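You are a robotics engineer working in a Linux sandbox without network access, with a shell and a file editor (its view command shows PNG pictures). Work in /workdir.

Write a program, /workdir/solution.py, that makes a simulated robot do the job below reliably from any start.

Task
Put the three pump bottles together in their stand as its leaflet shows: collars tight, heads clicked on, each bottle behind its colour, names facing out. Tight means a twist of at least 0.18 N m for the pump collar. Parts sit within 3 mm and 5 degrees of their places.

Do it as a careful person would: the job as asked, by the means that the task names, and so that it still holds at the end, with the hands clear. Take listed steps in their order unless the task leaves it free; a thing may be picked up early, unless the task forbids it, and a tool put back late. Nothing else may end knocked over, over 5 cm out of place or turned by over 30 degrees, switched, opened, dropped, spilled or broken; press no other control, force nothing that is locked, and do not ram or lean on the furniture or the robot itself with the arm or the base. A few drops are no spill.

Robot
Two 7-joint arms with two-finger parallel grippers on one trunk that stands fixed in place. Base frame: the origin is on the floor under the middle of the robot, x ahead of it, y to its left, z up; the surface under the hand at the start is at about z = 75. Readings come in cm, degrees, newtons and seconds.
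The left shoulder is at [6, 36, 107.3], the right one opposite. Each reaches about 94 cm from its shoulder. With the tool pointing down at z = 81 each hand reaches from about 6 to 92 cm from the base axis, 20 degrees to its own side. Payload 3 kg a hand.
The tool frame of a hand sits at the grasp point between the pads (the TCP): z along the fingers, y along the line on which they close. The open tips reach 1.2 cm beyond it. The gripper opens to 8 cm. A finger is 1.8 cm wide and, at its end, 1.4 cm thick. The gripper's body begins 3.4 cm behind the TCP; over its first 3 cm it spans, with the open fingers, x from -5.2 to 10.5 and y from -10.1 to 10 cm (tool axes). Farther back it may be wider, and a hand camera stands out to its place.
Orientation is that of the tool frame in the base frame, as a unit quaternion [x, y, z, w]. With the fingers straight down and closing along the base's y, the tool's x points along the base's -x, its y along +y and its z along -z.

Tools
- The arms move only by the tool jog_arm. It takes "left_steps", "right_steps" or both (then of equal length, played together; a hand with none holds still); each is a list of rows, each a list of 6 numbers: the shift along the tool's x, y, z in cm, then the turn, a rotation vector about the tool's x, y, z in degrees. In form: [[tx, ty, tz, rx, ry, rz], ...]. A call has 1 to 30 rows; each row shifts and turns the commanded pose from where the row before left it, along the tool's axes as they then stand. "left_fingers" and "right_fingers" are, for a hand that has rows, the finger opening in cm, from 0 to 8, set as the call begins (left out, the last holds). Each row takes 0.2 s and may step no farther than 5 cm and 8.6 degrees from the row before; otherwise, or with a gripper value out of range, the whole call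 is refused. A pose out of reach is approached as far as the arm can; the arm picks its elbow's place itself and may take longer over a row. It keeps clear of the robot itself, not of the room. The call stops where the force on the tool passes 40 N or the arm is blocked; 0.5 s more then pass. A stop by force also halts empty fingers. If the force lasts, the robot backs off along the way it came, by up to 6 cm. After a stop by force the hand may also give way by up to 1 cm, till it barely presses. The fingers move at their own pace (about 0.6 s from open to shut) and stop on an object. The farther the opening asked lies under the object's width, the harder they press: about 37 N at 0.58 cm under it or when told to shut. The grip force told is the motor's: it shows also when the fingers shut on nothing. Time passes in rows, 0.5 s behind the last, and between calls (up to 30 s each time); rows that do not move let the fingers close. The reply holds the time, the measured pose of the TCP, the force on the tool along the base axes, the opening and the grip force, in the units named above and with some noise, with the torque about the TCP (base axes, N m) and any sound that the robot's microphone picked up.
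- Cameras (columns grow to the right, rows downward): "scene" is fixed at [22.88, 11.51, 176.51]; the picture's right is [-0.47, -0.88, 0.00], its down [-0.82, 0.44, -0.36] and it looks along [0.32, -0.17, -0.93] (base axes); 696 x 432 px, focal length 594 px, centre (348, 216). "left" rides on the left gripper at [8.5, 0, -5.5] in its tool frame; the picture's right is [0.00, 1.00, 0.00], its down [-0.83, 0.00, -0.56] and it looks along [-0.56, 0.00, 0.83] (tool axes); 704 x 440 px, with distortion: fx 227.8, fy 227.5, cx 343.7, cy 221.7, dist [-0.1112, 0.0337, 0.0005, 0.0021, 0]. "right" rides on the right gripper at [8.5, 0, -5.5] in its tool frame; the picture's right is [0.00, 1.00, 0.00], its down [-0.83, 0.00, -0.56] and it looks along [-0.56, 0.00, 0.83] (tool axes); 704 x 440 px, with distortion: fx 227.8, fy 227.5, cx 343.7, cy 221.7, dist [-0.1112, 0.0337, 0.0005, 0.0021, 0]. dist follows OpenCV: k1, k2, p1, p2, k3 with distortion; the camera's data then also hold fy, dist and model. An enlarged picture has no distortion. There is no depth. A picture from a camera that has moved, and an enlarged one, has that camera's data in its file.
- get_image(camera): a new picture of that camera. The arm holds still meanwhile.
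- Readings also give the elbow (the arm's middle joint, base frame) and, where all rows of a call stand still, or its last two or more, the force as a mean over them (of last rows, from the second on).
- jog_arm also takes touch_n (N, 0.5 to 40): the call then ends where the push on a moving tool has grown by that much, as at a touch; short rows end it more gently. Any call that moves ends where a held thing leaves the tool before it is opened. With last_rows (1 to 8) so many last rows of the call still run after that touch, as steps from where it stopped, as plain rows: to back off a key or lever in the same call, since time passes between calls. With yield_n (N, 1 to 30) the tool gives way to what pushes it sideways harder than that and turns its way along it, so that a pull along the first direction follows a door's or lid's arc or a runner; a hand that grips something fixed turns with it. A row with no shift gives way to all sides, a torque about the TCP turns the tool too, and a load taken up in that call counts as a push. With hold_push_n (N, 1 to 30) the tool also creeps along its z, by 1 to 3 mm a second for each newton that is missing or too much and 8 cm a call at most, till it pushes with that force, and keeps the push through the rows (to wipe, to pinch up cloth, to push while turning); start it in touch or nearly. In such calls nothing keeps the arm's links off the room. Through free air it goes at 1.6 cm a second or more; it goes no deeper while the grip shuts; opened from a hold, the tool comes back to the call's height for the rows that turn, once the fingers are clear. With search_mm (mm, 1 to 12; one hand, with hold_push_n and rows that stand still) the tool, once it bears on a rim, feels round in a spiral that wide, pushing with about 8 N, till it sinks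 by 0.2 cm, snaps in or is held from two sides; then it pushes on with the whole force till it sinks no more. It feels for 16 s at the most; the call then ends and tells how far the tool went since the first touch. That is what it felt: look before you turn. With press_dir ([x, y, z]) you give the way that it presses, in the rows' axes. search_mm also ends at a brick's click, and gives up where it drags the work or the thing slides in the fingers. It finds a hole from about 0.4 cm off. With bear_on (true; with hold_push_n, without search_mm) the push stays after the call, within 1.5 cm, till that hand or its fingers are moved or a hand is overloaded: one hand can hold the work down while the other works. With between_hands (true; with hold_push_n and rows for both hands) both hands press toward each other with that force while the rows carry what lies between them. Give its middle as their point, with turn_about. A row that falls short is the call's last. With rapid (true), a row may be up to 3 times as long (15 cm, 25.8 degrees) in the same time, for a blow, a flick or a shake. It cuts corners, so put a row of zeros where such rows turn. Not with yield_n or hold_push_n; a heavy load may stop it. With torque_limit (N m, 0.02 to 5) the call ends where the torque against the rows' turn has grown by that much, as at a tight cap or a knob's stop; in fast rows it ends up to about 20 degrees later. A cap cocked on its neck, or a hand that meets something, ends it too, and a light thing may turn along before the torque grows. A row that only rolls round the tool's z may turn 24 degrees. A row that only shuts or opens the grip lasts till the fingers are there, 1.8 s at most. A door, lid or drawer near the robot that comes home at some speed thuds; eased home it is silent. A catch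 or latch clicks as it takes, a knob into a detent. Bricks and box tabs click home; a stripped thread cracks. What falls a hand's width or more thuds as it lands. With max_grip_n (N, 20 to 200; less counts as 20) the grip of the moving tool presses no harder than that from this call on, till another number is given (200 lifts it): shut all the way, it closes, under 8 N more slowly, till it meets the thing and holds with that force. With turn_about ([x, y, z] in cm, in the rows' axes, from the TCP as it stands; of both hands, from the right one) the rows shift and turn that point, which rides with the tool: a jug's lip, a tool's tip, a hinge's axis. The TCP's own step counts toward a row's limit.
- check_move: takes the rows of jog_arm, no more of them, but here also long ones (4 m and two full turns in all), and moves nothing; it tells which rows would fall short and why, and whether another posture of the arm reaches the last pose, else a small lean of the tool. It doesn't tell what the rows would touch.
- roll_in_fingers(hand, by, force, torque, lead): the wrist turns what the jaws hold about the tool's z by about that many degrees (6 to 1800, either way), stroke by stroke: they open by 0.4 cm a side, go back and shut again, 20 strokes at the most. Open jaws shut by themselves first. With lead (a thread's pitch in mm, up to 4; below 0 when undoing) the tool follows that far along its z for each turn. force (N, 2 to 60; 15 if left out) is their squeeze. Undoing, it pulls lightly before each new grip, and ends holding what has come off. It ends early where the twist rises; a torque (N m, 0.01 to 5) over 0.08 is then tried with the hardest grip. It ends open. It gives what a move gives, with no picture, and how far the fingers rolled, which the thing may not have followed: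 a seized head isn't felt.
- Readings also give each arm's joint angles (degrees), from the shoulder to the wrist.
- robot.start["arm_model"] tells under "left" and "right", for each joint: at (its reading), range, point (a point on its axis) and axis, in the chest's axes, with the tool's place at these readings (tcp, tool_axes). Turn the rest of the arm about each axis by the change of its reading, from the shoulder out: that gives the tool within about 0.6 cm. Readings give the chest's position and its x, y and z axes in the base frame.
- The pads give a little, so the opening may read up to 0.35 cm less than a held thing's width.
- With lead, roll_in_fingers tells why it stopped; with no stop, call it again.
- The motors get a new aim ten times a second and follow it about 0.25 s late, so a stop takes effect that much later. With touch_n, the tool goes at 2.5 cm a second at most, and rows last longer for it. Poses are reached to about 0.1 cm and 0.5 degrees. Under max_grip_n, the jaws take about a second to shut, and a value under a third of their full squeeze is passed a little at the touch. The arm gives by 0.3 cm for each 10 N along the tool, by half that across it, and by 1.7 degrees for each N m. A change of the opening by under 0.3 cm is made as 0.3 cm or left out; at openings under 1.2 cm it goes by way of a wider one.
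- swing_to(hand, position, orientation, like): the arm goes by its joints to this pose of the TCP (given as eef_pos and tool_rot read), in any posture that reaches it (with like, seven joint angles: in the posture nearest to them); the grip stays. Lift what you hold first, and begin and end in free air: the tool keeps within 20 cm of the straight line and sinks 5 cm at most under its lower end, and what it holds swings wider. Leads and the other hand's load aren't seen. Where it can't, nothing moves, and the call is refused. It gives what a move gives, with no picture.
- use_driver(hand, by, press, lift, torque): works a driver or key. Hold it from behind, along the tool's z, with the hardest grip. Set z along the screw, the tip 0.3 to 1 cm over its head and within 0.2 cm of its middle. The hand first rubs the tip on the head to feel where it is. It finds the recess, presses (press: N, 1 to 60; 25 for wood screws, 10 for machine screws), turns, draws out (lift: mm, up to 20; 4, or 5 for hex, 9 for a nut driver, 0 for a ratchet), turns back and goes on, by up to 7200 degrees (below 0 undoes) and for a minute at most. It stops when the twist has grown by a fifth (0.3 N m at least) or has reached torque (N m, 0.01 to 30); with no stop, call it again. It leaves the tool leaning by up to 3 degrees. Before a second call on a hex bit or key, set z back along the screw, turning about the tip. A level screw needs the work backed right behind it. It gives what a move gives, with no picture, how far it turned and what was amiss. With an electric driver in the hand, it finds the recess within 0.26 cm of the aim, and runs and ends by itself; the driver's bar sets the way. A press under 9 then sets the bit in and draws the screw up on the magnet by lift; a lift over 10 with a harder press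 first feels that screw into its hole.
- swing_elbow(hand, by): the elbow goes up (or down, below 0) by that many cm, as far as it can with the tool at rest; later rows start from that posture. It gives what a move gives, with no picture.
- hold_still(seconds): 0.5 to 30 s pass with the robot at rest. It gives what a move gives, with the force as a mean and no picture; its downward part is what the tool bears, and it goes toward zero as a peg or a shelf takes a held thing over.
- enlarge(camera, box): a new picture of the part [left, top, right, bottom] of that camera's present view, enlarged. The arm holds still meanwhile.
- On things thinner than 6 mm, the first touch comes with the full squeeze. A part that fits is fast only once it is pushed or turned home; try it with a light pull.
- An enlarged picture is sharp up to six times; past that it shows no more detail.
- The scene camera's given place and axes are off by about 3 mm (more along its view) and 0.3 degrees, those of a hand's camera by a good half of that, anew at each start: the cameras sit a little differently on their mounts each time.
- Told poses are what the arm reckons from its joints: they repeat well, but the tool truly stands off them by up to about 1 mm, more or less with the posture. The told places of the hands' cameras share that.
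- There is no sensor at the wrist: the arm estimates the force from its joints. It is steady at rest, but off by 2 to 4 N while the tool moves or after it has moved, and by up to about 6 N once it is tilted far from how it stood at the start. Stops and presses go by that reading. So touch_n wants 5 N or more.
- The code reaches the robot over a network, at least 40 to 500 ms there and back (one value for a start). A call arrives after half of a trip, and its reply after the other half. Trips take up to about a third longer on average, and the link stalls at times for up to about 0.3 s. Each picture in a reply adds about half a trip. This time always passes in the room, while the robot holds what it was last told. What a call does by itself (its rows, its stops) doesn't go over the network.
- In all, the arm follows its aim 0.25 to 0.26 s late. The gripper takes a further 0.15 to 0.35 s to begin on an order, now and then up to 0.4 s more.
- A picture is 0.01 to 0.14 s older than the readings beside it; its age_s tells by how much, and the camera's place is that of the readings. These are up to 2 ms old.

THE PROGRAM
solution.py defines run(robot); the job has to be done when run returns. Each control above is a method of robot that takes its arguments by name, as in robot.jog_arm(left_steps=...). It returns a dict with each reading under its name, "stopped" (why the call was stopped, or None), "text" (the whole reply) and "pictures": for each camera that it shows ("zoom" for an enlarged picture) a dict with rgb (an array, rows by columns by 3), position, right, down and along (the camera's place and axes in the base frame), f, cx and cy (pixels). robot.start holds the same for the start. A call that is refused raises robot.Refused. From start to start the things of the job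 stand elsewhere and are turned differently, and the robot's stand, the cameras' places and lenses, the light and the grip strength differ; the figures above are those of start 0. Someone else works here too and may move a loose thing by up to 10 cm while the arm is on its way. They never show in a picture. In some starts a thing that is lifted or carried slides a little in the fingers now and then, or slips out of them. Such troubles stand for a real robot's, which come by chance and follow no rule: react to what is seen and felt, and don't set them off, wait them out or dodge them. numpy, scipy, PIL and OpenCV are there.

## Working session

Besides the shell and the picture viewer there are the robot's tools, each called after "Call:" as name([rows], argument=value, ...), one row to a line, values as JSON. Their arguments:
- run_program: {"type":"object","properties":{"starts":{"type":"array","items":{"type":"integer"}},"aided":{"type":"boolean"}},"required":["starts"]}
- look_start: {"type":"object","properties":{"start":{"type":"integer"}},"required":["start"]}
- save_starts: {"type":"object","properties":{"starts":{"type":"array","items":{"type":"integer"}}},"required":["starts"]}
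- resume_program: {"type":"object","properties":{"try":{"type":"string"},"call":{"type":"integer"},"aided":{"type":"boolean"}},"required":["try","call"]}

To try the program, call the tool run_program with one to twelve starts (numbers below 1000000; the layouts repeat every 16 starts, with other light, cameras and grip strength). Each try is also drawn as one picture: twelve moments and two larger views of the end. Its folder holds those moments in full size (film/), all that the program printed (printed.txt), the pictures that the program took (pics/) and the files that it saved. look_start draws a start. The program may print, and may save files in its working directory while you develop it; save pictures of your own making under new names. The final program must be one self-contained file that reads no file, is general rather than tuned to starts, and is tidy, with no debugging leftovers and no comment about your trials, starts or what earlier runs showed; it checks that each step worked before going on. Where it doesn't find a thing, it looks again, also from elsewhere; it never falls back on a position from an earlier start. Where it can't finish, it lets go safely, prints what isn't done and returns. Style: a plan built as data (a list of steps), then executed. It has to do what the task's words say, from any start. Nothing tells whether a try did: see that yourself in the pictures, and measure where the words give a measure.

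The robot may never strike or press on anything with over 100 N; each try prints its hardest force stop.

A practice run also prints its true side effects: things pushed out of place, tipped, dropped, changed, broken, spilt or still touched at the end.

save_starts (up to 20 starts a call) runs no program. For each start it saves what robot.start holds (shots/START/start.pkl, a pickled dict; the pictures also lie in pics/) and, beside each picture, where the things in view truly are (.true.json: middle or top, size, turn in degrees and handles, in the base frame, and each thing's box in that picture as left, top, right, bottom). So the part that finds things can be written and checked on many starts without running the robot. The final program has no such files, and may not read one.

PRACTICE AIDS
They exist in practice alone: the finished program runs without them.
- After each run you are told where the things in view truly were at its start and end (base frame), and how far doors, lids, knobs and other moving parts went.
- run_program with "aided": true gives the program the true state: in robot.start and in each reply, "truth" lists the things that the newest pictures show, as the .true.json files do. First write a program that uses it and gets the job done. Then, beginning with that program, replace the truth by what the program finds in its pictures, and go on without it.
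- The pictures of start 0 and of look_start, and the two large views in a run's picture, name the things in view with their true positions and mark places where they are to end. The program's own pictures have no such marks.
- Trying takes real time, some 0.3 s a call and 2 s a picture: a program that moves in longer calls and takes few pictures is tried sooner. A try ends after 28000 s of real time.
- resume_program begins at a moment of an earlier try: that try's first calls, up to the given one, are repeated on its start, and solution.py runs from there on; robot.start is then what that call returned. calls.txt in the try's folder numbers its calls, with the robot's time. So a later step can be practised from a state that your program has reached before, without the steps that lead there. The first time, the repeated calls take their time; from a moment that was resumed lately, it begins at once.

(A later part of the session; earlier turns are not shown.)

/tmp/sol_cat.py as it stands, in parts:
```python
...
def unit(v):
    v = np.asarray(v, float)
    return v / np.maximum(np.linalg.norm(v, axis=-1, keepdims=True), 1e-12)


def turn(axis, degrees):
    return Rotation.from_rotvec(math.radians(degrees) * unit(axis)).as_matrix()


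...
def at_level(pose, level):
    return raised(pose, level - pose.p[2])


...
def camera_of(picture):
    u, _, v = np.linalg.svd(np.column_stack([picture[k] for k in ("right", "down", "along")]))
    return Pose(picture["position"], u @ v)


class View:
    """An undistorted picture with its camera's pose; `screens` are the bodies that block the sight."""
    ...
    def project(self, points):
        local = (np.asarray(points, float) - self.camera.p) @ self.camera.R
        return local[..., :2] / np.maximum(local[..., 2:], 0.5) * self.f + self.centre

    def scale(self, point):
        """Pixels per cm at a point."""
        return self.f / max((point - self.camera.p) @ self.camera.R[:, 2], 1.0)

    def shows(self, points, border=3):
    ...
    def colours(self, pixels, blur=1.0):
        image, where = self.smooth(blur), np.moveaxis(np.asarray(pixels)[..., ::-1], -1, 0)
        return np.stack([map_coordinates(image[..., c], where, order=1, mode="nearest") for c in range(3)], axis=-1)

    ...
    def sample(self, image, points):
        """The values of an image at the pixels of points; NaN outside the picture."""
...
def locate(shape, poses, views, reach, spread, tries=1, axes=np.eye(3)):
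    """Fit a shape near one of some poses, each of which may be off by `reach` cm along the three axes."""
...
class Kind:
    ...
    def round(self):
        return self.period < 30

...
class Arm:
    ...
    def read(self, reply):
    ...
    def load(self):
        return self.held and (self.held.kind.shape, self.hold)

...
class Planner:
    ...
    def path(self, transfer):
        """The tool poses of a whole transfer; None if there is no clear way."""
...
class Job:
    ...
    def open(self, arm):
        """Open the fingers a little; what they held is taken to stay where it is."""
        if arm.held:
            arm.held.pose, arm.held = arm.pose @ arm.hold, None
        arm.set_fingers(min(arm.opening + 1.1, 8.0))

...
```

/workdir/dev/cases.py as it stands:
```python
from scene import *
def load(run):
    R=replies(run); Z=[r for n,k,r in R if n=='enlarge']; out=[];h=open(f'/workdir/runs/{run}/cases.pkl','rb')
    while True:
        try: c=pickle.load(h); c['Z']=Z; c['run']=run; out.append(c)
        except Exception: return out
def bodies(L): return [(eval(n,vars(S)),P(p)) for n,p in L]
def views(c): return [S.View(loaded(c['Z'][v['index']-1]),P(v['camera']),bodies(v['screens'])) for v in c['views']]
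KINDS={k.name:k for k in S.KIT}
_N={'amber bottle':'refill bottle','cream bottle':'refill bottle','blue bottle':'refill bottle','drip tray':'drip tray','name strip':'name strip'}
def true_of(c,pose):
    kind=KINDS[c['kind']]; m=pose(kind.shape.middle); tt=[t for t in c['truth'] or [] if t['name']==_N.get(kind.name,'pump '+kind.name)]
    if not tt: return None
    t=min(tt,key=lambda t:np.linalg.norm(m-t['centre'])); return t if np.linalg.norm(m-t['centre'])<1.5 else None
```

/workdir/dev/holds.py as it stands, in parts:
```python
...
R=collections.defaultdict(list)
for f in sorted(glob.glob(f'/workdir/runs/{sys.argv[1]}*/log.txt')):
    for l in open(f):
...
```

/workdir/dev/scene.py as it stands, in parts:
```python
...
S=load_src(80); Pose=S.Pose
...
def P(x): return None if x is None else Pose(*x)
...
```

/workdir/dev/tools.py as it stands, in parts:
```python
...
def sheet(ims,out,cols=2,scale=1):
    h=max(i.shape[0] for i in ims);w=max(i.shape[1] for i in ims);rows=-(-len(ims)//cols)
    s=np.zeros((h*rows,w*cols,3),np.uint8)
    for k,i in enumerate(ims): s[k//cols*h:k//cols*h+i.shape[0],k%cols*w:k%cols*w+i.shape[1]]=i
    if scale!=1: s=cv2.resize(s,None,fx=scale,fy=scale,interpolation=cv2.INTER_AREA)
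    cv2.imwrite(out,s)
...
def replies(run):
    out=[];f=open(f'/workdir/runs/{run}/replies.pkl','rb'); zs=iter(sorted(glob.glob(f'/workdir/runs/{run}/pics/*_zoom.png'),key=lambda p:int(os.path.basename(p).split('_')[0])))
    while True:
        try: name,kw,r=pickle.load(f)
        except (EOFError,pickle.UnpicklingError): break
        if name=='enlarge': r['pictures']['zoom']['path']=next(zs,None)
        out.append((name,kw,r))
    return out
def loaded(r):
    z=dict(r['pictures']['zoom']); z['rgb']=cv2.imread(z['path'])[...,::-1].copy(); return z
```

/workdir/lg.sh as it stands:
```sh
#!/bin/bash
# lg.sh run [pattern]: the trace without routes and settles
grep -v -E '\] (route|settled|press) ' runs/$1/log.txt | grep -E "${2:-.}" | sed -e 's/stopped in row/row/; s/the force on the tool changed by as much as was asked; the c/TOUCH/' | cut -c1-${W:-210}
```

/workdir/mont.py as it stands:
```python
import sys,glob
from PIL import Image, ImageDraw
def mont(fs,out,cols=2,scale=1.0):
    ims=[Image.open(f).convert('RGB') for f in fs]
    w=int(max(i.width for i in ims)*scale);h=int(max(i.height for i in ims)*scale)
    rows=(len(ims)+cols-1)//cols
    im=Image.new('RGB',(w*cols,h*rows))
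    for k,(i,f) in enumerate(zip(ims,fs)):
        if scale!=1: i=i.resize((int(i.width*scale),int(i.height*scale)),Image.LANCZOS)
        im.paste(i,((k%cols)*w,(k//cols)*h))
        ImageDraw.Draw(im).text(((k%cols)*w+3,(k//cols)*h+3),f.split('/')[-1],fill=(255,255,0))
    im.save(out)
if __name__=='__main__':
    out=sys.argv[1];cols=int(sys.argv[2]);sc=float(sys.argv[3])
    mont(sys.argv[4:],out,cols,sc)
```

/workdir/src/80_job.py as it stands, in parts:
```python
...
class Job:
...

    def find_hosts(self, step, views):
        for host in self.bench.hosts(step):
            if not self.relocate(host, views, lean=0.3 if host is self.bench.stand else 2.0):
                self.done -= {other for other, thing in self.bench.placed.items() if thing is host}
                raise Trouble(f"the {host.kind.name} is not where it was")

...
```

View /workdir/v/a.png

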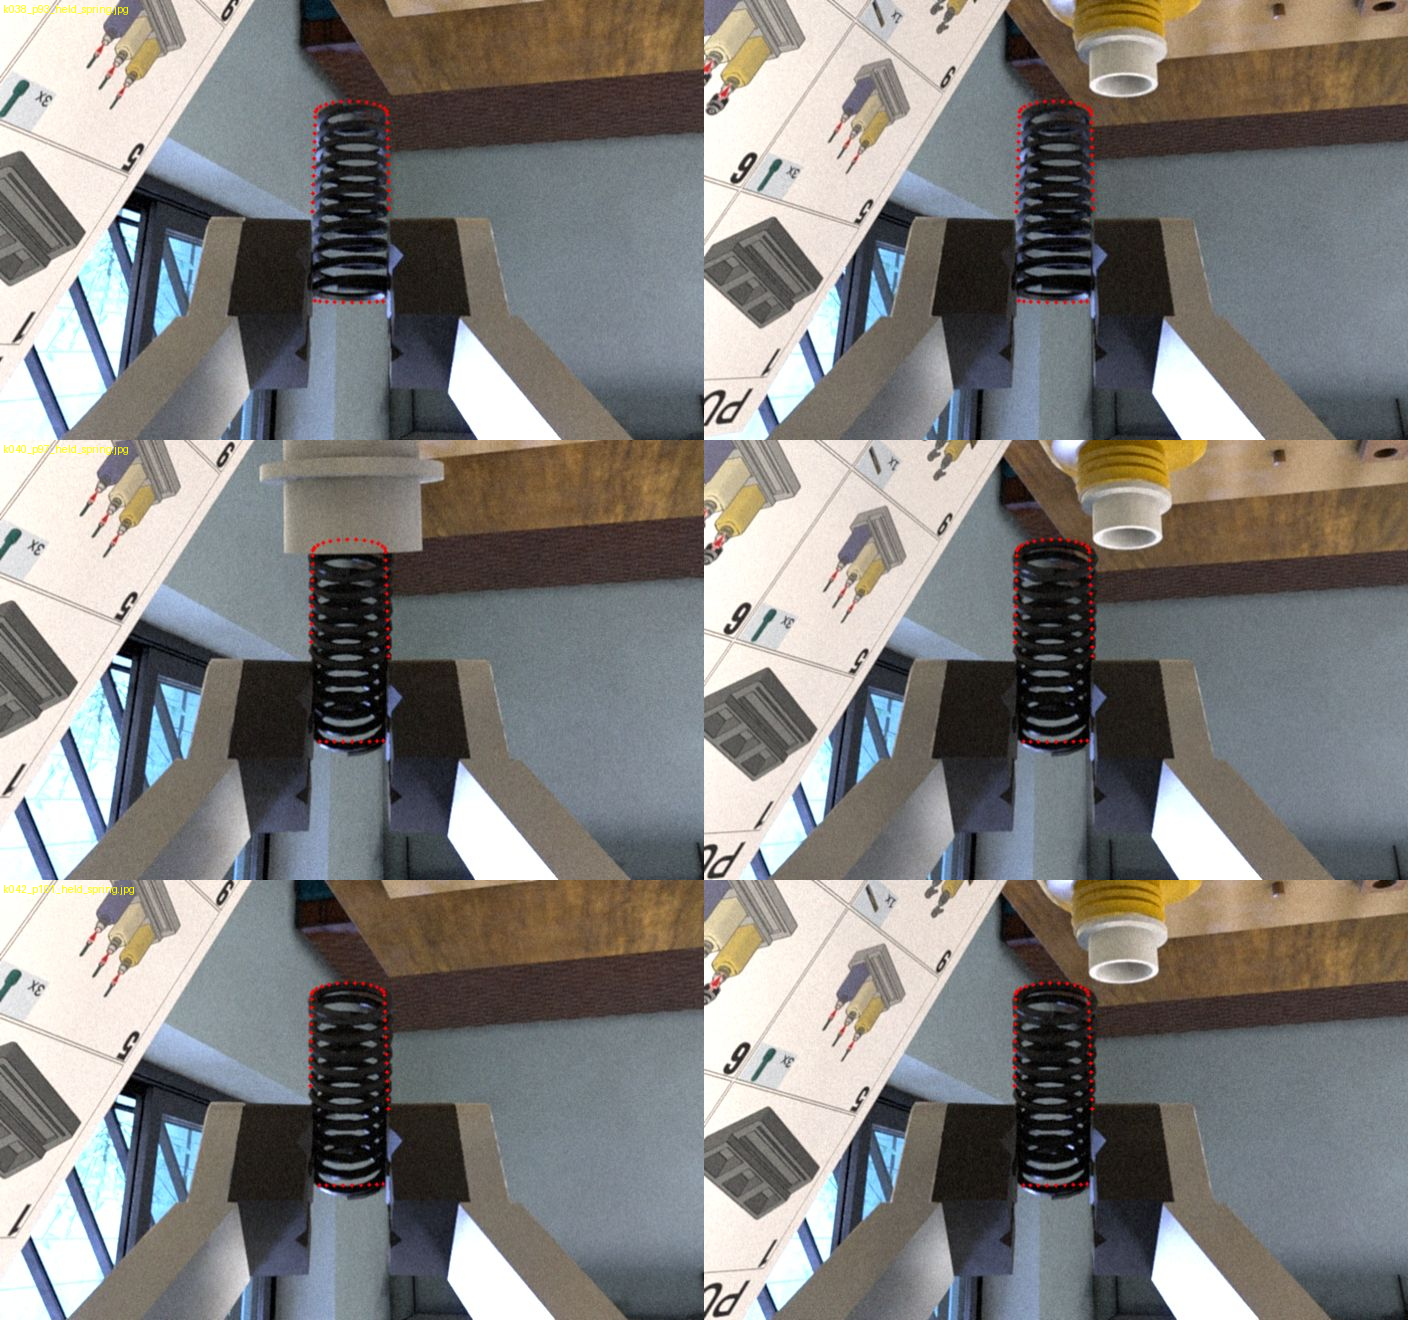

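```bash
cd /workdir && python3 dev/calls.py 024_start76 402 410 chamber spring | cut -c1-220; echo; python3 dev/calls.py 024_start72 368 412 chamber spring | cut -c1-200; echo; python3 dev/calls.py 024_start65 520 545 chamber spring stand| cut -c1-220
```

```text
402 568s jog_ r 2   [58.39 -5.04 94.04] ax [0.13 0.48] F [ 1.2  1.5 -1.3] w 1.15   
403 569s jog_ r 7 T [58.39 -5.02 93.62] ax [0.13 0.48] F [ 2.   1.5 -1.1] w 1.15 STOP  spring [58.7, -3.9, 91.8] y-88 t4 | chamber [58.7, -4.0, 84.3] y-87 t0
404 571s jog_ r 4   [58.36 -5.05 96.77] ax [0.13 0.48] F [ 1.6  1.9 -1.9] w 1.15   spring [58.6, -3.9, 95.0] y-87 t4 | chamber [58.7, -3.9, 87.4] y-87 t0
405 572s jog_ r 3   [59.98  0.65 98.32] ax [0.13 0.48] F [ 0.4 -0.6 -1.3] w 1.12   spring [60.0, 1.0, 96.8] y-100 t41 | chamber [59.3, -2.3, 89.8] y-103 t21
406 573s jog_ r 1   [59.94  0.72 98.29] ax [0.13 0.48] F [ 0.9 -0.1 -1.9] w 1.12   
409 575s jog_ r 3   [58.44 -5.05 96.73] ax [0.13 0.48] F [ 2.7  3.2 -0.2] w 1.12   spring [58.5, -4.8, 95.2] y-101 t41 | chamber [58.6, -4.0, 84.3] y-98 t0
410 576s jog_ r 1   [58.45 -5.03 96.75] ax [0.13 0.48] F [ 2.6  3.1 -0.2] w 1.12   

368 518s jog_ r 2   [68.58 -9.11 93.88] ax [0.02 0.01] F [-0.3  0.4 -1.4] w 1.15   
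369 520s jog_ r 2   [68.56 -9.12 93.99] ax [0.02 0.01] F [-0.2  0.8 -1.7] w 1.15   
370 522s jog_ r 9 T [68.63 -9.09 91.85] ax [0.02 0.01] F [-0.2  0.2 -1.5] w 1.15 STOP  spring [68.7, -9.0, 90.3] y37 t1
371 524s jog_ r 7   [68.61 -9.07 96.62] ax [0.02 0.01] F [-0.4  1.  -1. ] w 1.15   spring [68.6, -9.0, 95.1] y37 t1
372 526s jog_ r 3   [74.59 -9.14 98.12] ax [0.01 0.02] F [-0.5  0.5 -1.8] w 1.15   spring [74.6, -9.0, 96.6] y37 t1
373 527s jog_ r 1   [74.57 -9.15 98.11] ax [0.01 0.02] F [-1.   0.4 -1.7] w 1.15   
376 529s jog_ r 3   [68.6  -9.12 96.64] ax [0.01 0.01] F [ 0.5  1.1 -1.3] w 1.15   spring [68.6, -9.0, 95.1] y37 t1
377 530s jog_ r 1   [68.63 -9.12 96.68] ax [0.01 0.02] F [ 0.7  0.9 -0.7] w 1.15   
380 532s jog_ r 2   [68.58 -9.08 95.36] ax [-0.08  0.01] F [ 0.1  0.8 -0.6] w 1.15   spring [68.5, -9.0, 93.8] y37 t4
381 534s jog_ r 3   [68.62 -9.11 94.09] ax [-0.08  0.01] F [-0.1  0.3 -0.7] w 1.15   spring [68.5, -9.0, 92.5] y37 t4
382 535s jog_ r 9 T [68.62 -9.11 93.51] ax [-0.08  0.01] F [ 0.1  0.5 -1.7] w 1.15 STOP  chamber [68.6, -9.0, 84.3] y-88 t0 | spring [68.5, -9.0, 92.0] y37 t7
383 537s jog_ r 5   [68.6  -9.09 96.78] ax [-0.08  0.01] F [ 0.3  0.6 -1.3] w 1.15   spring [68.4, -9.0, 95.2] y37 t7
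384 538s jog_ r 3   [74.62 -9.05 98.28] ax [-0.08  0.01] F [-0.7 -0.4 -1.5] w 1.15   spring [74.4, -9.0, 96.7] y37 t7
385 539s jog_ r 1   [74.62 -9.02 98.28] ax [-0.08  0.01] F [ 0.1  0.1 -1.4] w 1.15   
388 541s jog_ r 3   [68.6  -9.06 96.79] ax [-0.08  0.01] F [ 0.7 -0.3 -1.5] w 1.15   spring [68.4, -9.0, 95.2] y37 t7
389 542s jog_ r 1   [68.64 -9.06 96.82] ax [-0.08  0.01] F [ 0.1 -0.1 -1.4] w 1.15   
392 545s jog_ r 2   [68.93 -9.07 95.16] ax [-0.05  0.01] F [ 1.4  0.5 -0.4] w 1.15   spring [68.8, -9.0, 93.6] y37 t5
393 546s jog_ r 3   [68.94 -9.05 93.94] ax [-0.05  0.01] F [ 0.2  1.1 -1.3] w 1.15   spring [68.8, -9.0, 92.4] y37 t5
394 549s jog_ r 9 T [68.94 -9.01 91.85] ax [-0.05  0.01] F [ 0.7 -0.5 -1.2] w 1.15 STOP  spring [68.8, -8.9, 90.3] y37 t5
395 551s jog_ r 7   [68.9  -8.99 96.66] ax [-0.05  0.01] F [ 0.   0.4 -2. ] w 1.15   spring [68.8, -9.0, 95.1] y37 t5
396 552s jog_ r 2   [74.73 -9.14 98.19] ax [-0.05  0.01] F [-0.5  1.  -1.3] w 1.15   spring [74.6, -9.1, 96.6] y37 t5
397 553s jog_ r 1   [74.72 -9.14 98.22] ax [-0.05  0.01] F [-0.5  1.1 -1.3] w 1.15   
400 555s jog_ r 3   [68.67 -9.08 96.64] ax [-0.05  0.01] F [ 0.7 -0.7 -1.2] w 1.15   spring [68.6, -9.0, 95.1] y37 t5
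401 556s jog_ r 1   [68.69 -9.12 96.65] ax [-0.05  0.01] F [ 1.2  0.3 -0.6] w 1.15   
404 559s jog_ r 2   [68.49 -9.01 95.32] ax [-0.04 -0.  ] F [ 0.  -0.5  0.6] w 1.15   spring [68.4, -9.0, 93.8] y37 t5
405 560s jog_ r 3   [68.48 -9.06 94.12] ax [-0.04 -0.  ] F [ 0.1  0.1 -1.1] w 1.15   spring [68.4, -9.0, 92.6] y37 t5
406 562s jog_ r 2   [68.48 -9.06 94.13] ax [-0.03  0.01] F [-0.2  0.5 -0.4] w 1.15   
407 563s jog_ r 2   [68.56 -9.01 94.12] ax [-0.03 -0.  ] F [ 0.1  0.  -0.2] w 1.15   
408 564s jog_ r 2   [68.57 -8.96 94.19] ax [-0.03 -0.  ] F [ 0.3  1.  -0.7] w 1.15   
409 565s jog_ r 2   [68.48 -9.03 94.18] ax [-0.04 -0.  ] F [ 0.2  0.9 -0.2] w 1.15   
410 566s jog_ r 9 T [68.49 -9.04 93.6 ] ax [-0.04 -0.  ] F [-0.7  0.6 -0.8] w 1.15 STOP  spring [68.4, -9.0, 92.1] y37 t6
411 568s jog_ r 5   [68.48 -9.01 96.87] ax [-0.04 -0.  ] F [ 0.   0.4 -1. ] w 1.15   spring [68.4, -9.0, 95.3] y37 t6
412 570s jog_ r 3   [74.7  -9.07 98.36] ax [-0.04 -0.  ] F [-1.   0.6 -1.8] w 1.15   spring [74.6, -9.0, 96.8] y37 t6

520 634s jog_ l 2   [73.63 -1.59 93.98] ax [-0.06 -0.  ] F [0.3 0.4 0.9] w 1.15   
521 634s jog_ l 2   [73.77 -1.61 94.05] ax [-0.07  0.  ] F [-0.7 -0.4  0.2] w 1.15   spring [73.8, -1.6, 92.5] y2 t4
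522 636s jog_ l 2   [73.71 -1.52 94.06] ax [-0.07  0.  ] F [-0.8 -0.2  0.3] w 1.15   
523 636s jog_ l 2   [73.78 -1.58 94.07] ax [-0.06 -0.01] F [-0.7 -0.4  0.9] w 1.15   
524 639s jog_ l 9 T [73.81 -1.56 92.17] ax [-0.06 -0.01] F [-0.5 -0.3  0.5] w 1.15 STOP  spring [73.8, -1.6, 90.6] y1 t3
525 640s jog_ l 6   [73.73 -1.62 96.69] ax [-0.06 -0.01] F [-0.2  0.5 -1. ] w 1.15   chamber [73.7, -1.6, 88.8] y-89 t1 | spring [73.7, -1.6, 95.1] y1 t3
526 641s jog_ l 2   [73.4   3.17 98.39] ax [-0.05 -0.01] F [ 0.5 -3.9  0.3] w 1.33   chamber [73.5, 0.6, 90.8] y-91 t21 | spring [73.5, 2.9, 96.7] y0 t17
527 642s jog_ l 1   [73.44  3.22 98.39] ax [-0.06 -0.01] F [ 0.2 -3.6  0.2] w 1.33   
530 644s jog_ l 2   [73.44 -1.57 96.72] ax [-0.06  0.  ] F [-1.   0.9  1.1] w 1.15   chamber [73.6, -1.8, 88.5] y-90 t3 | spring [73.5, -1.6, 94.8] y0 t3
531 644s jog_ l 1   [73.43 -1.56 96.73] ax [-0.06  0.  ] F [-1.1  1.1  0.9] w 1.15   
534 649s jog_ l 8   [66.64  7.87 92.61] ax [ 0.19 -0.06] F [ 3.6 -8.2  1.3] w 1.15 STOP  chamber [69.2, 6.5, 85.4] y-90 t20 | spring [67.6, 7.7, 90.8] y-2 t23 | chamber [73.6, -0.1, 85.5] y-67 t7 | chamber [77.3, -6.5, 8
535 651s jog_ l 1   [66.65  7.87 92.64] ax [ 0.18 -0.05] F [ 0.3 -0.2 -0.7] w 2.26   chamber [70.3, 5.4, 84.3] y-95 t0 | spring [70.4, 5.4, 87.9] y-59 t0 | chamber [74.1, -0.9, 84.3] y-66 t0 | chamber [77.8, -7.3, 84.3] 
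536 652s jog_ l 4   [ 64.72  -0.73 104.08] ax [-0.27  0.  ] F [0.6 1.1 0.4] w 7.96   
538 654s jog_ l 2   [ 60.64   3.95 104.15] ax [-0.35  0.  ] F [-0.3 -0.1  0.5] w 7.96   
540 656s jog_ l 4   [ 70.04  17.81 104.16] ax [-0.27  0.01] F [0.2 1.  0.5] w 7.96   
542 658s jog_ l 4   [ 60.44  27.85 104.31] ax [-0.35  0.  ] F [ 0.6 -0.1 -0.1] w 7.96   
544 661s jog_ l 7   [ 42.05  51.91 110.42] ax [-0.01  0.  ] F [-1.8 -1.2  0.5] w 7.96   
545 664s jog_ r 11   [ 70.19 -14.18 104.39] ax [-0.26  0.  ] F [ 1.  -0.7 -2. ] w 7.96   
```

```bash
cd /workdir && grep -H "left the tool" runs/*/log.txt | sed -e 's/runs\///; s/\/log.txt//; s/stopped in row/row/; s/the held thing left the tool; the commanded pose is now the//; s/(left hand)://; s/(right hand)://' | cut -c1-150; ls runs | wc -l; for r in runs/0{1,2}*; do [ -f $r/log.txt ] && echo -n "$(basename $r):$(grep -c '] gripped' $r/log.txt) "; done
```

```text
006_start8:l 29.6 go [68.8 -9.  94.5] err [-0.07  0.01 -0.08] rot 0.2 p [68.73 -8.99 94.42] f [ 0.   1.6 -0.4] tq [-0.27, 0.01, -0.05] w 0.0 30.5 row 
006_start8:l 48.6 go [ 68.8 -16.5  94.5] err [ 0.21  4.29 -0.06] rot 0.6 p [ 69.01 -12.21  94.44] f [-0.1  0.   0.1] tq [-0.01, 0.17, 0.05] w 0.0 30.8
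019_start32:[0 p0 0s] stop left row 5    [ 66.8   13.24 105.56] for [ 69.61 -16.49 105.61] [-0.6 -1.8  1.1]
019_start32:<run_path>.Trouble: the left arm stopped: row 5   measured one
021_start32:[768 p167 934s] stop left row 3    [54.44  8.24 90.73] for [54.42  8.16 86.62] [-0.7 -1.8  2.4]
021_start34:[123 p26 178s] stop left row 1    [61.01 30.2  91.78] for [ 61.01  30.27 105.27] [ 0.1  0.3 -0.2]
021_start34:[123 p26 178s] TROUBLE put in the blue bottle the left arm stopped: row 1   measured one
022_start33:[86 p22 152s] stop left row 3    [75.81 16.98 91.19] for [75.86 16.97 91.16] [ 1.  -1.3 -1.7]
022_start33:[86 p22 152s] TROUBLE put in the cream bottle the left arm stopped: row 3   measured one
024_start65:[430 p97 524s] stop left row 1    [62.41 18.37 81.88] for [62.43 18.34 84.97] [-0.6 -0.9 -1. ]
024_start65:[430 p97 524s] TROUBLE put in the spring (left) the left arm stopped: row 1   measured one
024_start70:[439 p104 619s] stop left row 6    [60.48  0.54 88.99] for [52.37  0.18 84.1 ] [ 2.2  1.1 -0.5]
024_start79:[1056 p186 1506s] stop left row 3    [38.5  11.76 82.25] for [38.49 11.74 82.21] [ 0.   1.3 -1. ]
024_start79:[1056 p186 1506s] TROUBLE put in the name strip the left arm stopped: row 3   measured one
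62
010_start2:0 011_start2:0 012_start2:0 013_start8:0 014_start2:0 015_start2:0 016_start2:0 017_start0:0 018_start16:0 018_start17:0 018_start19:0 018_start21:0 018_start22:0 018_start23:0 018_start25:0 018_start26:0 018_start28:0 018_start29:0 018_start30:0 018_start31:0 019_start32:3 019_start34:4 020_start32:5 020_start34:8 021_start32:14 021_start33:2 021_start34:16 021_start36:7 022_start32:19 022_start33:7 022_start34:18 022_start36:18 022_start37:19 022_start39:8 022_start40:15 022_start42:15 023_start48:0 023_start49:0 023_start50:0 023_start51:0 023_start52:0 023_start53:0 023_start54:0 023_start55:0 023_start56:0 023_start57:0 023_start58:0 023_start59:0 024_start65:13 024_start70:9 024_start72:23 024_start73:20 024_start76:19 024_start79:23 
```

```bash
cd /workdir && W=170 ./lg.sh 024_start65 | awk -F'[][ ]' '$2>=534' | grep -v found | head -50; cat dev/holds.py
```

```text
[534 p131 649s] stop left row 7 (left hand): the force on the tool passed its limit at 53 N (the readings [66.64  7.87 92.61] for [62.26 14.3  86.19] [ 3.6 -8.2  1.3]
[576 p149 733s] relocated amber bottle <[70.25  5.3  76.96] yaw 30.3 lean 0.3> moved [ 0.07  0.21 -0.18] [0.85 0.87] [vs truth [-0.03  0.01 -0.04] yaw 32 tilt 0]
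[576 p149 733s] relocated chamber <[70.27  5.4  77.87] yaw 30.7 lean 0.4> moved [-0.03  0.08 -0.09] [0.71 0.71] [vs truth [-0.05 -0.04 -0.13] yaw -5 tilt 0]
[576 p149 733s] CHECK put in the chamber (left) <[ 0.01  0.08 -0.09] yaw 0.0 lean 0.4> spin 0.00
[576 p149 733s] STEP put in the spring (left)
[578 p149 739s] transfer spring <[54.21 10.9  76.24] yaw 0.0 lean 0.0> left cost 0.00 open 2.84 height 2.40
[584 p151 746s] relocated spring <[54.29 10.64 76.25] yaw 0.0 lean 1.3> moved [ 0.08 -0.25  0.02] [0.55 0.55] 
[590 p151 753s] short left [53.79 10.62 79.28] for [54.36 10.64 79.25] 0.87 [ 23.7  27.8   3.9 127.4  -3.9  25.8 -59.4]
[590 p151 753s] gripped spring 0.33 [-14.2   0.3   5.5]
[590 p151 753s] TROUBLE put in the spring (left) the fingers did not get the spring
[590 p151 753s] STEP put in the spring (left)
[612 p160 779s] short right [ 74.47 -23.37 104.68] for [ 74.42 -23.1  104.25] 0.49 [-4.9 37.1 15.9 69.1  7.6 84.9 57.5]
[627 p167 804s] transfer spring <[54.31 17.09 76.29] yaw 0.0 lean 0.0> left cost 0.00 open 2.84 height 2.40
[628 p167 820s] short left [54.85 11.21 83.56] for [54.31 11.09 83.54] 1.10 [ 18.2  22.4   8.2 128.4  -6.4  28.5 -58.5]
[633 p169 823s] relocated spring <[54.18 16.9  76.29] yaw -0.0 lean 0.2> moved [-0.14 -0.19 -0.  ] [0.29 0.35] 
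[633 p169 823s] relocated spring <[54.19 16.89 76.22] yaw -0.0 lean 0.1> moved [-0.13 -0.2  -0.08] [0.28 0.34] 
[633 p169 823s] TROUBLE put in the spring (left) the spring is not where it was
[633 p169 823s] STEP put in the spring (left)
[669 p185 873s] transfer spring <[54.36 11.67 76.28] yaw 0.0 lean 0.0> left cost 0.00 open 2.84 height 2.40
[675 p187 892s] relocated spring <[54.43 12.1  76.26] yaw -0.0 lean 0.4> moved [ 0.07  0.43 -0.02] [0.55 0.52] 
[683 p187 902s] short left [53.93 12.12 79.23] for [54.45 12.1  79.26] 1.07 [ 11.5  28.1  13.5 128.2 -13.3  25.9 -54.6]
[683 p187 902s] gripped spring 0.33 [-12.4   0.1   3.9]
[683 p187 902s] TROUBLE put in the spring (left) the fingers did not get the spring
[683 p187 902s] STEP put in the spring (left)
[720 p203 952s] transfer spring <[54.56 14.47 76.25] yaw 0.0 lean 0.0> left cost 0.00 open 2.84 height 2.40
[721 p203 967s] short left [55.1   8.51 83.61] for [54.56  8.47 83.5 ] 0.75 [  8.7  25.5  19.8 124.7 -16.8  31.5 -48.8]
[726 p205 970s] relocated spring <[54.57 14.02 76.26] yaw -0.0 lean 1.3> moved [ 0.01 -0.45  0.  ] [0.56 0.56] 
[734 p205 979s] short left [54.13 13.95 79.19] for [54.64 14.01 79.26] 1.28 [  5.3  28.1  17.4 129.  -18.6  26.4 -52.7]
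[734 p205 979s] gripped spring 0.33 [-13.6   1.2   2.8]
[734 p205 979s] TROUBLE put in the spring (left) the fingers did not get the spring
[734 p205 979s] STEP put in the spring (left)
[745 p209 993s] short left [ 41.69  52.05 109.59] for [ 42.  52. 110.] 1.28 [-10.8 -30.  -12.4 144.2  -5.9  64.3 -18.6]
[763 p217 1020s] swung right <[ 42.06 -51.94 110.04] yaw 53.1 lean 179.7> [ -1.  -30.5 -20.4 142.6 -10.9  66.5 -14.4]
[772 p221 1036s] transfer spring <[54.68  9.84 76.28] yaw 0.0 lean 0.0> left cost 0.00 open 2.84 height 2.40
[778 p223 1055s] relocated spring <[54.75 10.19 76.26] yaw 0.0 lean 1.0> moved [ 0.07  0.35 -0.02] [0.53 0.53] 
[786 p223 1064s] short left [54.2  10.09 79.19] for [54.8  10.19 79.26] 0.93 [  3.6  31.2  22.6 125.1 -24.5  28.8 -45.1]
[786 p223 1064s] gripped spring 0.33 [-13.7   1.1   3.8]
[786 p223 1064s] TROUBLE put in the spring (left) the fingers did not get the spring
[788 p223 1068s] short left [54.72 10.2  83.3 ] for [54.2  10.09 83.26] 1.03 [  1.   25.8  25.7 126.3 -21.   31.8 -47.8]
[789 p223 1071s] cpu 173.99
import re,glob,sys,collections,numpy as np
np.set_printoptions(precision=2,suppress=True,linewidth=200)
R=collections.defaultdict(list)
for f in sorted(glob.glob(f'/workdir/runs/{sys.argv[1]}*/log.txt')):
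    for l in open(f):
        m=re.search(r'\] hold (.*?) kept.*vs truth \[(.*?)\]',l)
        if m:
            e=np.array(m[2].split(),float); R[m[1].split()[-1]].append(e)
            if np.abs(e[:2]).max()>0.17 or abs(e[2])>0.25: print(f.split('/')[-2][-7:],l.strip()[:190])
for k,v in R.items(): v=np.array(v); print(k,len(v),'mean',v.mean(0),'sd',v.std(0))
```

```bash
cd /workdir && cat > /tmp/a.py <<'E'
import re,glob,collections,numpy as np
R=collections.defaultdict(list)
for f in sorted(glob.glob('/workdir/runs/02[24]*/log.txt')):
    L=open(f).read().split('\n')
    for i,l in enumerate(L):
        m=re.search(r'\] relocated (.*?) <.*lean (\S+)> moved \[.*?\] \[(.*?)\] ?(.*)',l)
        if m:
            q=min(map(float,m[3].split())); nxt=' '.join(L[i+1:i+6])
            prev=' '.join(x for x in L[max(0,i-8):i])
            ctx='take' if ('] transfer' in prev or '] stage' in prev) and '] gripped' not in prev else 'other'
            R[m[1].split()[-1],ctx,bool(m[4])].append(q)
for k,v in sorted(R.items()): print(k,len(v),np.round(np.sort(v)[:7],2),np.round(np.median(v),2))
E
python3 /tmp/a.py; python3 - <<'E'
import json
for n in (6,12,9,15):
    d=json.load(open(f'/workdir/shots/{n}/pics/000_scene.true.json'))
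    print(n,[(t['name'],t['centre'],t['tilt'],t['yaw']) for t in d['things'] if t['tilt']>3])
E
```

```text
('bottle', 'other', True) 192 [0. 0. 0. 0. 0. 0. 0.] 0.88
('bottle', 'take', True) 43 [0.65 0.77 0.81 0.84 0.87 0.87 0.88] 0.9
('chamber', 'other', False) 4 [0.27 0.3  0.31 0.37] 0.3
('chamber', 'other', True) 246 [0.38 0.43 0.44 0.44 0.46 0.51 0.51] 0.9
('chamber', 'take', True) 39 [0.63 0.68 0.83 0.85 0.86 0.86 0.87] 0.89
('collar', 'other', False) 48 [0.6  0.62 0.65 0.66 0.67 0.68 0.69] 0.8
('collar', 'other', True) 21 [0.68 0.68 0.7  0.72 0.73 0.74 0.75] 0.82
('collar', 'take', False) 20 [0.09 0.1  0.12 0.82 0.83 0.83 0.83] 0.85
('collar', 'take', True) 9 [0.83 0.85 0.85 0.86 0.86 0.88 0.88] 0.86
('head', 'other', False) 18 [0.8  0.8  0.86 0.86 0.87 0.88 0.88] 0.9
('head', 'other', True) 7 [0.9  0.91 0.91 0.91 0.92 0.92 0.92] 0.91
('head', 'take', False) 14 [0.93 0.93 0.94 0.94 0.94 0.94 0.94] 0.94
('head', 'take', True) 7 [0.94 0.94 0.94 0.94 0.94 0.95 0.95] 0.94
('piston', 'other', True) 77 [0.54 0.69 0.78 0.78 0.82 0.83 0.85] 0.93
('piston', 'take', True) 38 [0.77 0.92 0.92 0.92 0.92 0.93 0.93] 0.94
('spring', 'take', False) 6 [0.28 0.29 0.52 0.53 0.55 0.56] 0.52
('spring', 'take', True) 41 [0.82 0.82 0.88 0.9  0.9  0.9  0.92] 0.96
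('stand', 'other', False) 118 [0.81 0.82 0.82 0.82 0.83 0.85 0.85] 0.92
('strip', 'other', True) 3 [0.98 0.99 0.99] 0.99
('strip', 'take', True) 4 [0.98 0.98 0.99 0.99] 0.98
('tray', 'other', True) 4 [0.97 0.98 0.99 0.99] 0.98
('tray', 'take', True) 3 [0.96 0.99 0.99] 0.99
6 [('pump piston', [68.7, 44.2, 75.6], 95, -25.0)]
12 [('pump spring', [32.9, 11.5, 75.6], 90, 78.0)]
9 [('pump spring', [46.4, 26.5, 76.6], 29, -32.0)]
15 [('drip tray', [33.4, -6.6, 76.6], 26, -87.0)]
```

```bash
cd /workdir && cat > /tmp/a.py <<'E'
from cases import *
import glob,os
X,Y,Z=np.eye(3)
rows=[]
for run in sorted(os.path.basename(r) for r in glob.glob('/workdir/runs/02[24]*')):
    for c in load(run):
        if c['what']=='relocate' and c['kind']=='chamber' and c['caller'] in('check','find_hosts'):
            pose=P(c['pose'])
            if pose.p[2]>79 or pose.p[2]<77: continue
            top=pose(12.6*Z)
            T=c['truth'] or []
            if any(t['name']=='pump piston' and np.linalg.norm(np.subtract(t['centre'],top)[:2])<1.5 and t['centre'][2]<92.5 for t in T): continue
            ch=true_of(c,pose)
            if not ch: continue
            sp=[t for t in T if t['name']=='pump spring' and np.linalg.norm(np.subtract(t['centre'],top)[:2])<1.0 and t['centre'][2]<89]
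            vs=views(c); v=vs[0]
            p2=S.locate(S.CHAMBER,[S.at_level(pose,78.0)],vs,(0.3,0.3,0),(0.3,0.3,0.04,1,1,0)); top=p2(12.6*Z)
            d=top-v.camera.p; slant=np.degrees(np.arctan2(np.hypot(*d[:2]),-d[2]))
            away=S.unit(d*(1,1,0)); arc=np.array([S.turn(Z,a)@away for a in range(-50,51,10)])
            f=lambda r,z: np.median(v.sample(v.tints,top+r*arc-z*Z)[:,0])
            wall=f(0.82,0.4)
            print(run[-2:],c['caller'][:5],int(bool(sp)),'%.0f'%slant,'%.2f'%wall,np.array([wall-f(r,1.2) for r in (0.2,0.3,0.4,0.5,0.6)]).round(2))
E
./py /tmp/a.py > /tmp/sunk.txt; wc -l /tmp/sunk.txt; sort -k3,3n -k4,4n /tmp/sunk.txt | awk 'NR%3==0' | head -70
```

```text
172 /tmp/sunk.txt
37 find_ 0 4 4.75 [1.82 1.86 1.84 0.87 0.81]
39 find_ 0 4 4.86 [1.87 1.91 1.93 1.   0.88]
42 find_ 0 4 5.13 [1.78 1.79 1.77 0.91 0.9 ]
42 find_ 0 5 5.14 [1.77 1.85 1.72 0.97 0.93]
72 find_ 0 9 4.90 [1.54 1.13 1.22 1.05 0.71]
72 find_ 0 10 4.93 [1.74 1.15 1.25 1.02 0.71]
36 find_ 0 11 5.10 [0.91 1.02 1.09 0.92 0.7 ]
76 find_ 0 11 4.93 [1.18 1.28 1.25 0.82 0.56]
79 find_ 0 11 4.91 [1.23 1.34 1.33 0.94 0.64]
36 find_ 0 12 5.17 [1.01 1.13 1.17 1.01 0.66]
39 find_ 0 12 4.85 [1.28 1.42 1.21 0.81 0.58]
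40 find_ 0 12 5.10 [0.94 1.04 1.13 1.08 0.69]
72 find_ 0 12 4.83 [1.19 1.3  1.24 0.86 0.68]
76 find_ 0 12 4.75 [1.07 1.16 1.15 0.76 0.58]
34 find_ 0 13 4.89 [1.08 1.17 1.   0.82 0.64]
76 check 0 14 4.84 [1.37 1.39 0.93 0.68 0.56]
79 check 0 14 4.87 [1.43 1.47 1.06 0.8  0.51]
36 check 0 15 4.91 [1.04 1.12 1.03 0.77 0.6 ]
40 check 0 15 4.95 [1.16 1.2  1.18 0.88 0.72]
73 check 0 15 4.92 [1.15 1.2  1.01 0.8  0.6 ]
32 check 0 16 4.75 [1.28 1.25 0.93 0.7  0.55]
34 check 0 16 4.68 [1.4  1.39 1.11 0.86 0.57]
40 check 0 16 4.84 [1.04 1.13 0.97 0.79 0.68]
42 check 0 16 4.92 [1.34 1.29 0.93 0.73 0.5 ]
76 check 0 16 4.72 [1.43 1.28 0.82 0.67 0.51]
39 check 0 17 4.75 [1.52 1.15 0.81 0.68 0.48]
39 check 0 18 4.50 [1.48 0.95 0.73 0.59 0.52]
73 find_ 0 21 4.63 [1.13 1.09 1.09 0.89 0.8 ]
70 check 0 28 4.42 [1.32 0.95 0.82 0.71 0.62]
76 find_ 0 31 4.37 [1.18 1.05 0.95 0.83 0.73]
76 find_ 0 32 4.35 [1.14 1.05 1.   0.82 0.72]
65 find_ 0 35 4.39 [0.61 0.53 0.52 0.51 0.45]
65 find_ 0 36 4.35 [0.89 0.8  0.73 0.61 0.57]
65 find_ 0 37 4.43 [0.9  0.76 0.71 0.63 0.55]
36 find_ 0 45 4.74 [-0.38 -0.36  0.73  0.77  0.69]
79 find_ 1 2 4.97 [2.94 2.79 2.01 1.38 1.83]
34 find_ 1 10 4.70 [2.94 2.64 2.04 1.44 1.45]
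72 find_ 1 10 4.89 [2.87 2.19 1.37 1.56 1.6 ]
32 find_ 1 11 4.76 [2.8  2.19 1.75 1.38 1.7 ]
36 find_ 1 11 5.03 [2.71 1.99 1.51 1.74 1.35]
40 find_ 1 11 5.00 [2.98 2.41 1.59 1.41 1.68]
42 find_ 1 11 5.16 [2.98 2.34 1.64 1.28 1.51]
79 find_ 1 11 4.98 [3.09 2.21 1.8  1.32 1.52]
37 find_ 1 12 4.72 [2.95 2.36 1.64 1.34 1.5 ]
34 check 1 14 4.61 [2.83 2.4  1.88 1.33 1.38]
79 check 1 14 4.80 [2.63 1.94 1.69 1.4  1.44]
32 check 1 15 4.65 [2.4  2.   1.44 1.38 1.22]
37 check 1 15 4.58 [2.77 2.52 2.07 1.94 1.49]
39 check 1 15 4.60 [2.24 2.16 1.75 1.38 1.21]
42 check 1 15 4.97 [2.84 2.19 1.78 1.51 1.32]
73 check 1 15 4.88 [2.67 2.19 1.68 1.41 1.47]
34 check 1 16 4.79 [2.48 2.1  1.85 1.34 1.39]
39 check 1 16 4.82 [2.11 1.74 1.37 1.38 0.92]
76 check 1 16 4.86 [2.52 2.01 1.41 1.34 1.36]
70 check 1 27 4.73 [2.1  1.88 1.68 1.38 0.94]
70 find_ 1 36 4.74 [1.92 1.62 1.22 0.98 0.63]
70 check 1 45 4.59 [-0.47 -0.45  0.45  0.67  0.54]
```

```bash
cd /workdir && python3 mont.py v/a.png 1 1.0 $(ls runs/024_start72/k*name_strip.jpg | head -3) $(ls runs/024_start73/k*name_strip.jpg | tail -1); ls runs/024_start72/k*name_strip.jpg; grep -h "strip" runs/024_start73/log.txt | cut -c1-200
```

```text
runs/024_start72/k128_p216_name_strip.jpg
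runs/024_start72/k129_p220_held_name_strip.jpg
runs/024_start72/k132_p222_name_strip.jpg
[26 p12 27s] found name strip [(0.61, [43.5, 11.0, 76.2], 1), (0.22, [36.0, 31.0, 74.8], 78)]
[1039 p179 1382s] STEP put in the name strip
[1042 p179 1390s] transfer name strip <[43.49 10.96 76.22] yaw 0.1 lean 0.0> left cost 0.00 open 2.00 height 0.00
[1048 p181 1398s] relocated name strip <[43.47 10.98 76.18] yaw 0.1 lean 0.2> moved [-0.02  0.02 -0.04] [0.99 0.99] [vs truth [-0.03 -0.03 -0.02] yaw 0 tilt 0]
[1056 p181 1407s] gripped name strip 0.32 [ 0.3 -0.1 -3. ]
[1066 p185 1414s] hold name strip kept [-0.09  0.01  0.05] 0.56 slid [-0.16  0.01  0.06] 0.37 [0.99 0.99] [vs truth [-0.12  0.02 -0.08] yaw 0 tilt 2]
[1073 p185 1424s] inserted name strip height 0.09 end 0.00 [-1.   0.5 -0.7] [vs truth [ 0.    0.04 -0.33] yaw 0 tilt 2]
[1081 p187 1431s] relocated name strip <[ 55.97 -14.23  77.45] yaw -0.0 lean 0.1> moved [ 0.02 -0.19 -0.16] [0.99 0.99] [vs truth [-0.04 -0.23 -0.35] yaw 0 tilt 0]
[1081 p187 1431s] CHECK put in the name strip <[ 0.02 -0.19 -0.16] yaw -0.0 lean 0.4> spin -0.01
```

View /workdir/v/a.png

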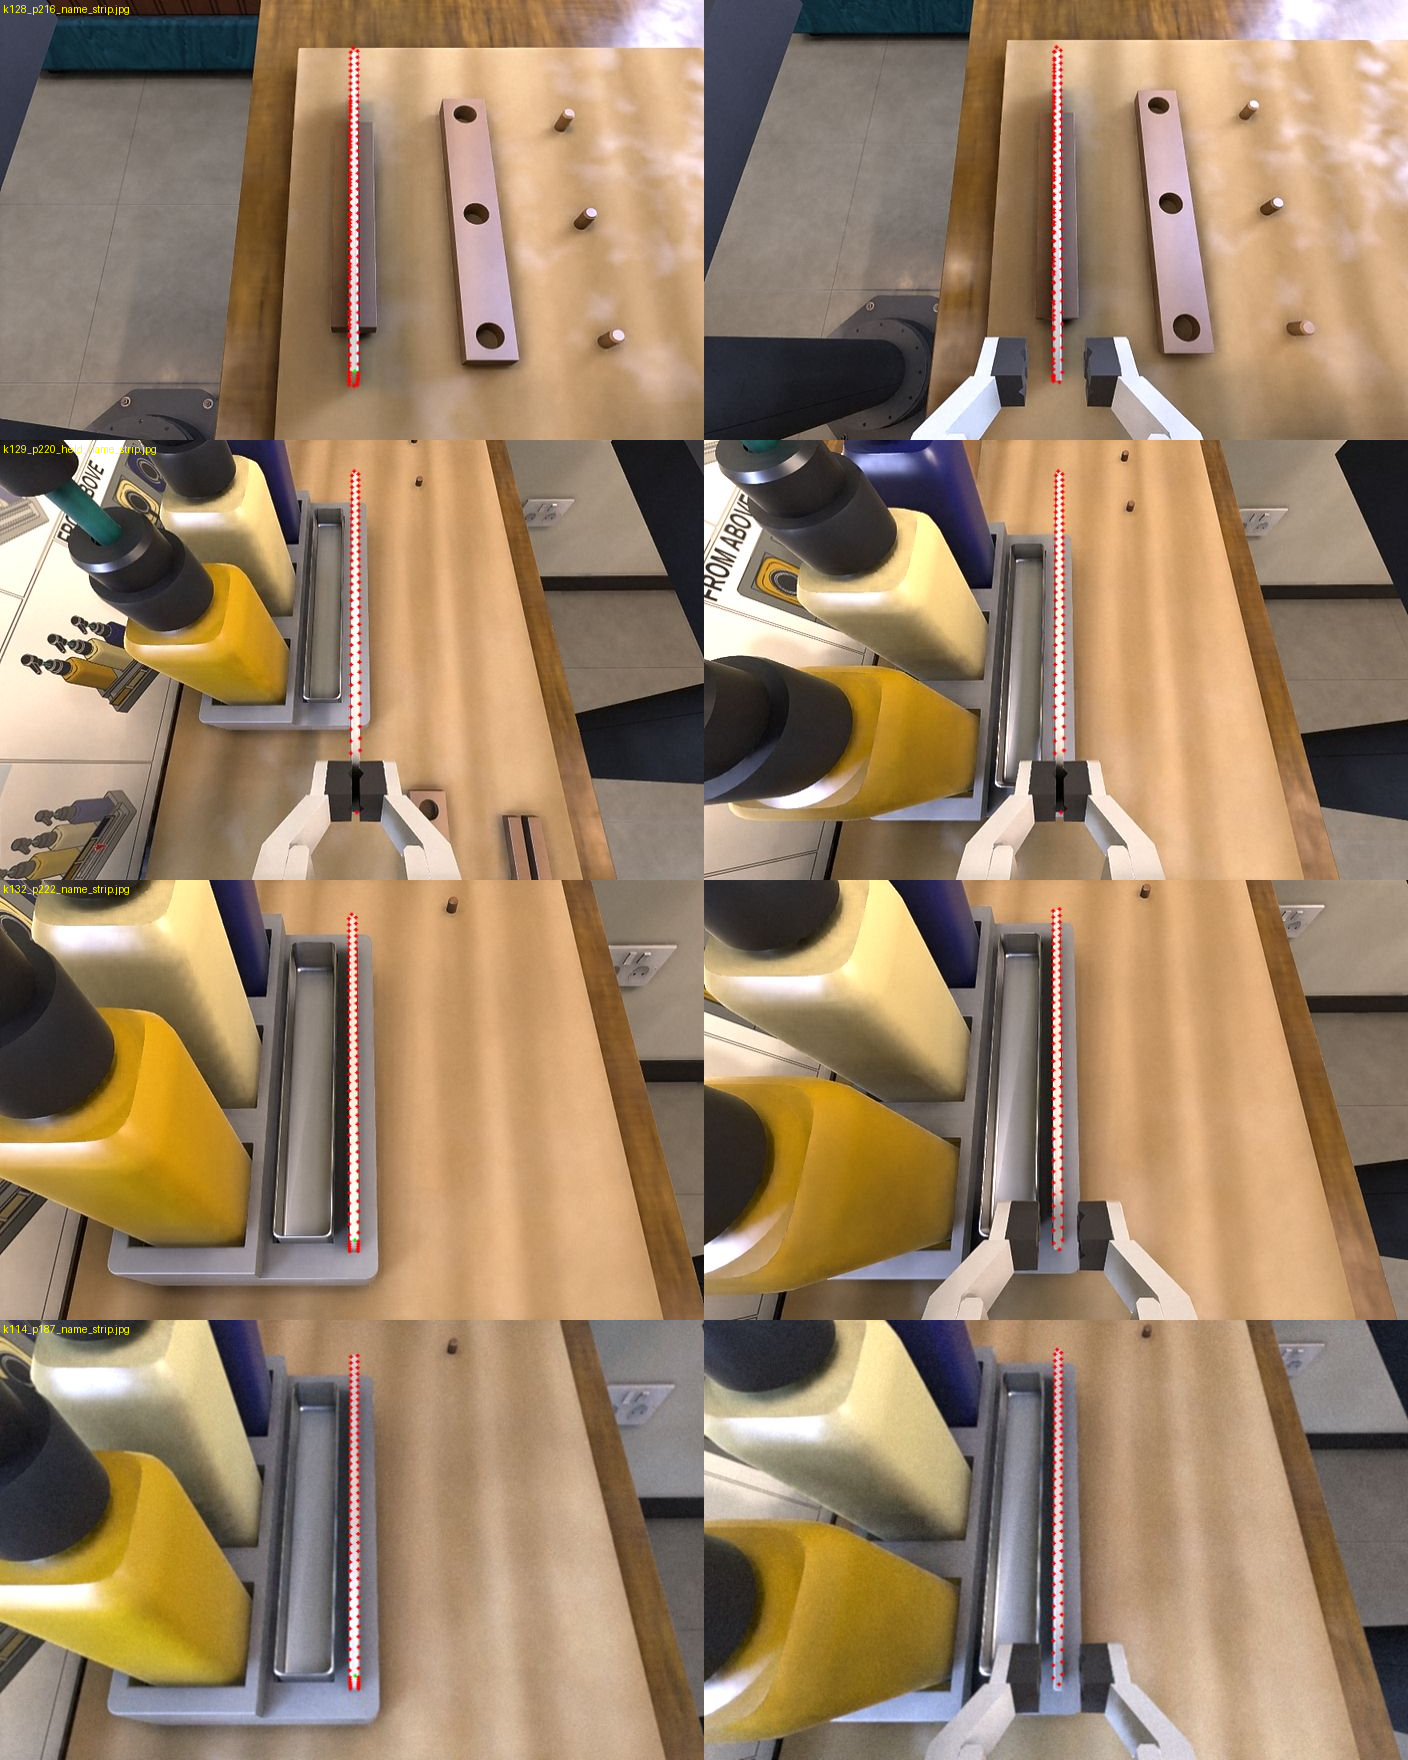

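```bash
cd /workdir && cat > /tmp/a.py <<'E'
from cases import *
X,Y,Z=np.eye(3)
out=[]
for run in ('024_start70','024_start65','024_start72','022_start36','023_start49','023_start52','023_start54'):
    R=replies(run); best=[]
    for n,k,r in R[:80]:
        if r.get('truth'):
            s=[t for t in r['truth'] if t['name']=='name strip']
            if s: strip=s[0]
    for n,k,r in R[:300]:
        if n!='enlarge': continue
        z=r['pictures']['zoom']; cam=S.camera_of(z); c=np.array(strip['centre'])
        v=S.View(dict(z,rgb=np.zeros((440,704,3))),cam)
        if v.shows(np.array([c+9*Y,c-9*Y])).all():
            d=cam.p-c; best.append((d[0]/np.linalg.norm(d)*v.scale(c),r,v))
    best.sort(key=lambda b:b[0])
    for q,r,v in (best[0],best[-1]):
        v=S.View(loaded(r),v.camera); ys,zs=np.meshgrid(np.linspace(11,-11,660),np.linspace(2,-2,120))
        pts=c+np.stack([0*ys+0.2*np.sign(q),ys,zs],-1); im=v.colours(v.project(pts),0.5)
        im=np.clip(im[...,::-1]*130/im.mean(),0,255).astype(np.uint8).copy(); cv2.putText(im,f'{run[-2:]} {q:.1f}',(5,15),0,0.5,(0,0,255),1); out.append(im)
sheet(out,'v/a.png',cols=2)
E
./py /tmp/a.py
```

```text
(no output)
```

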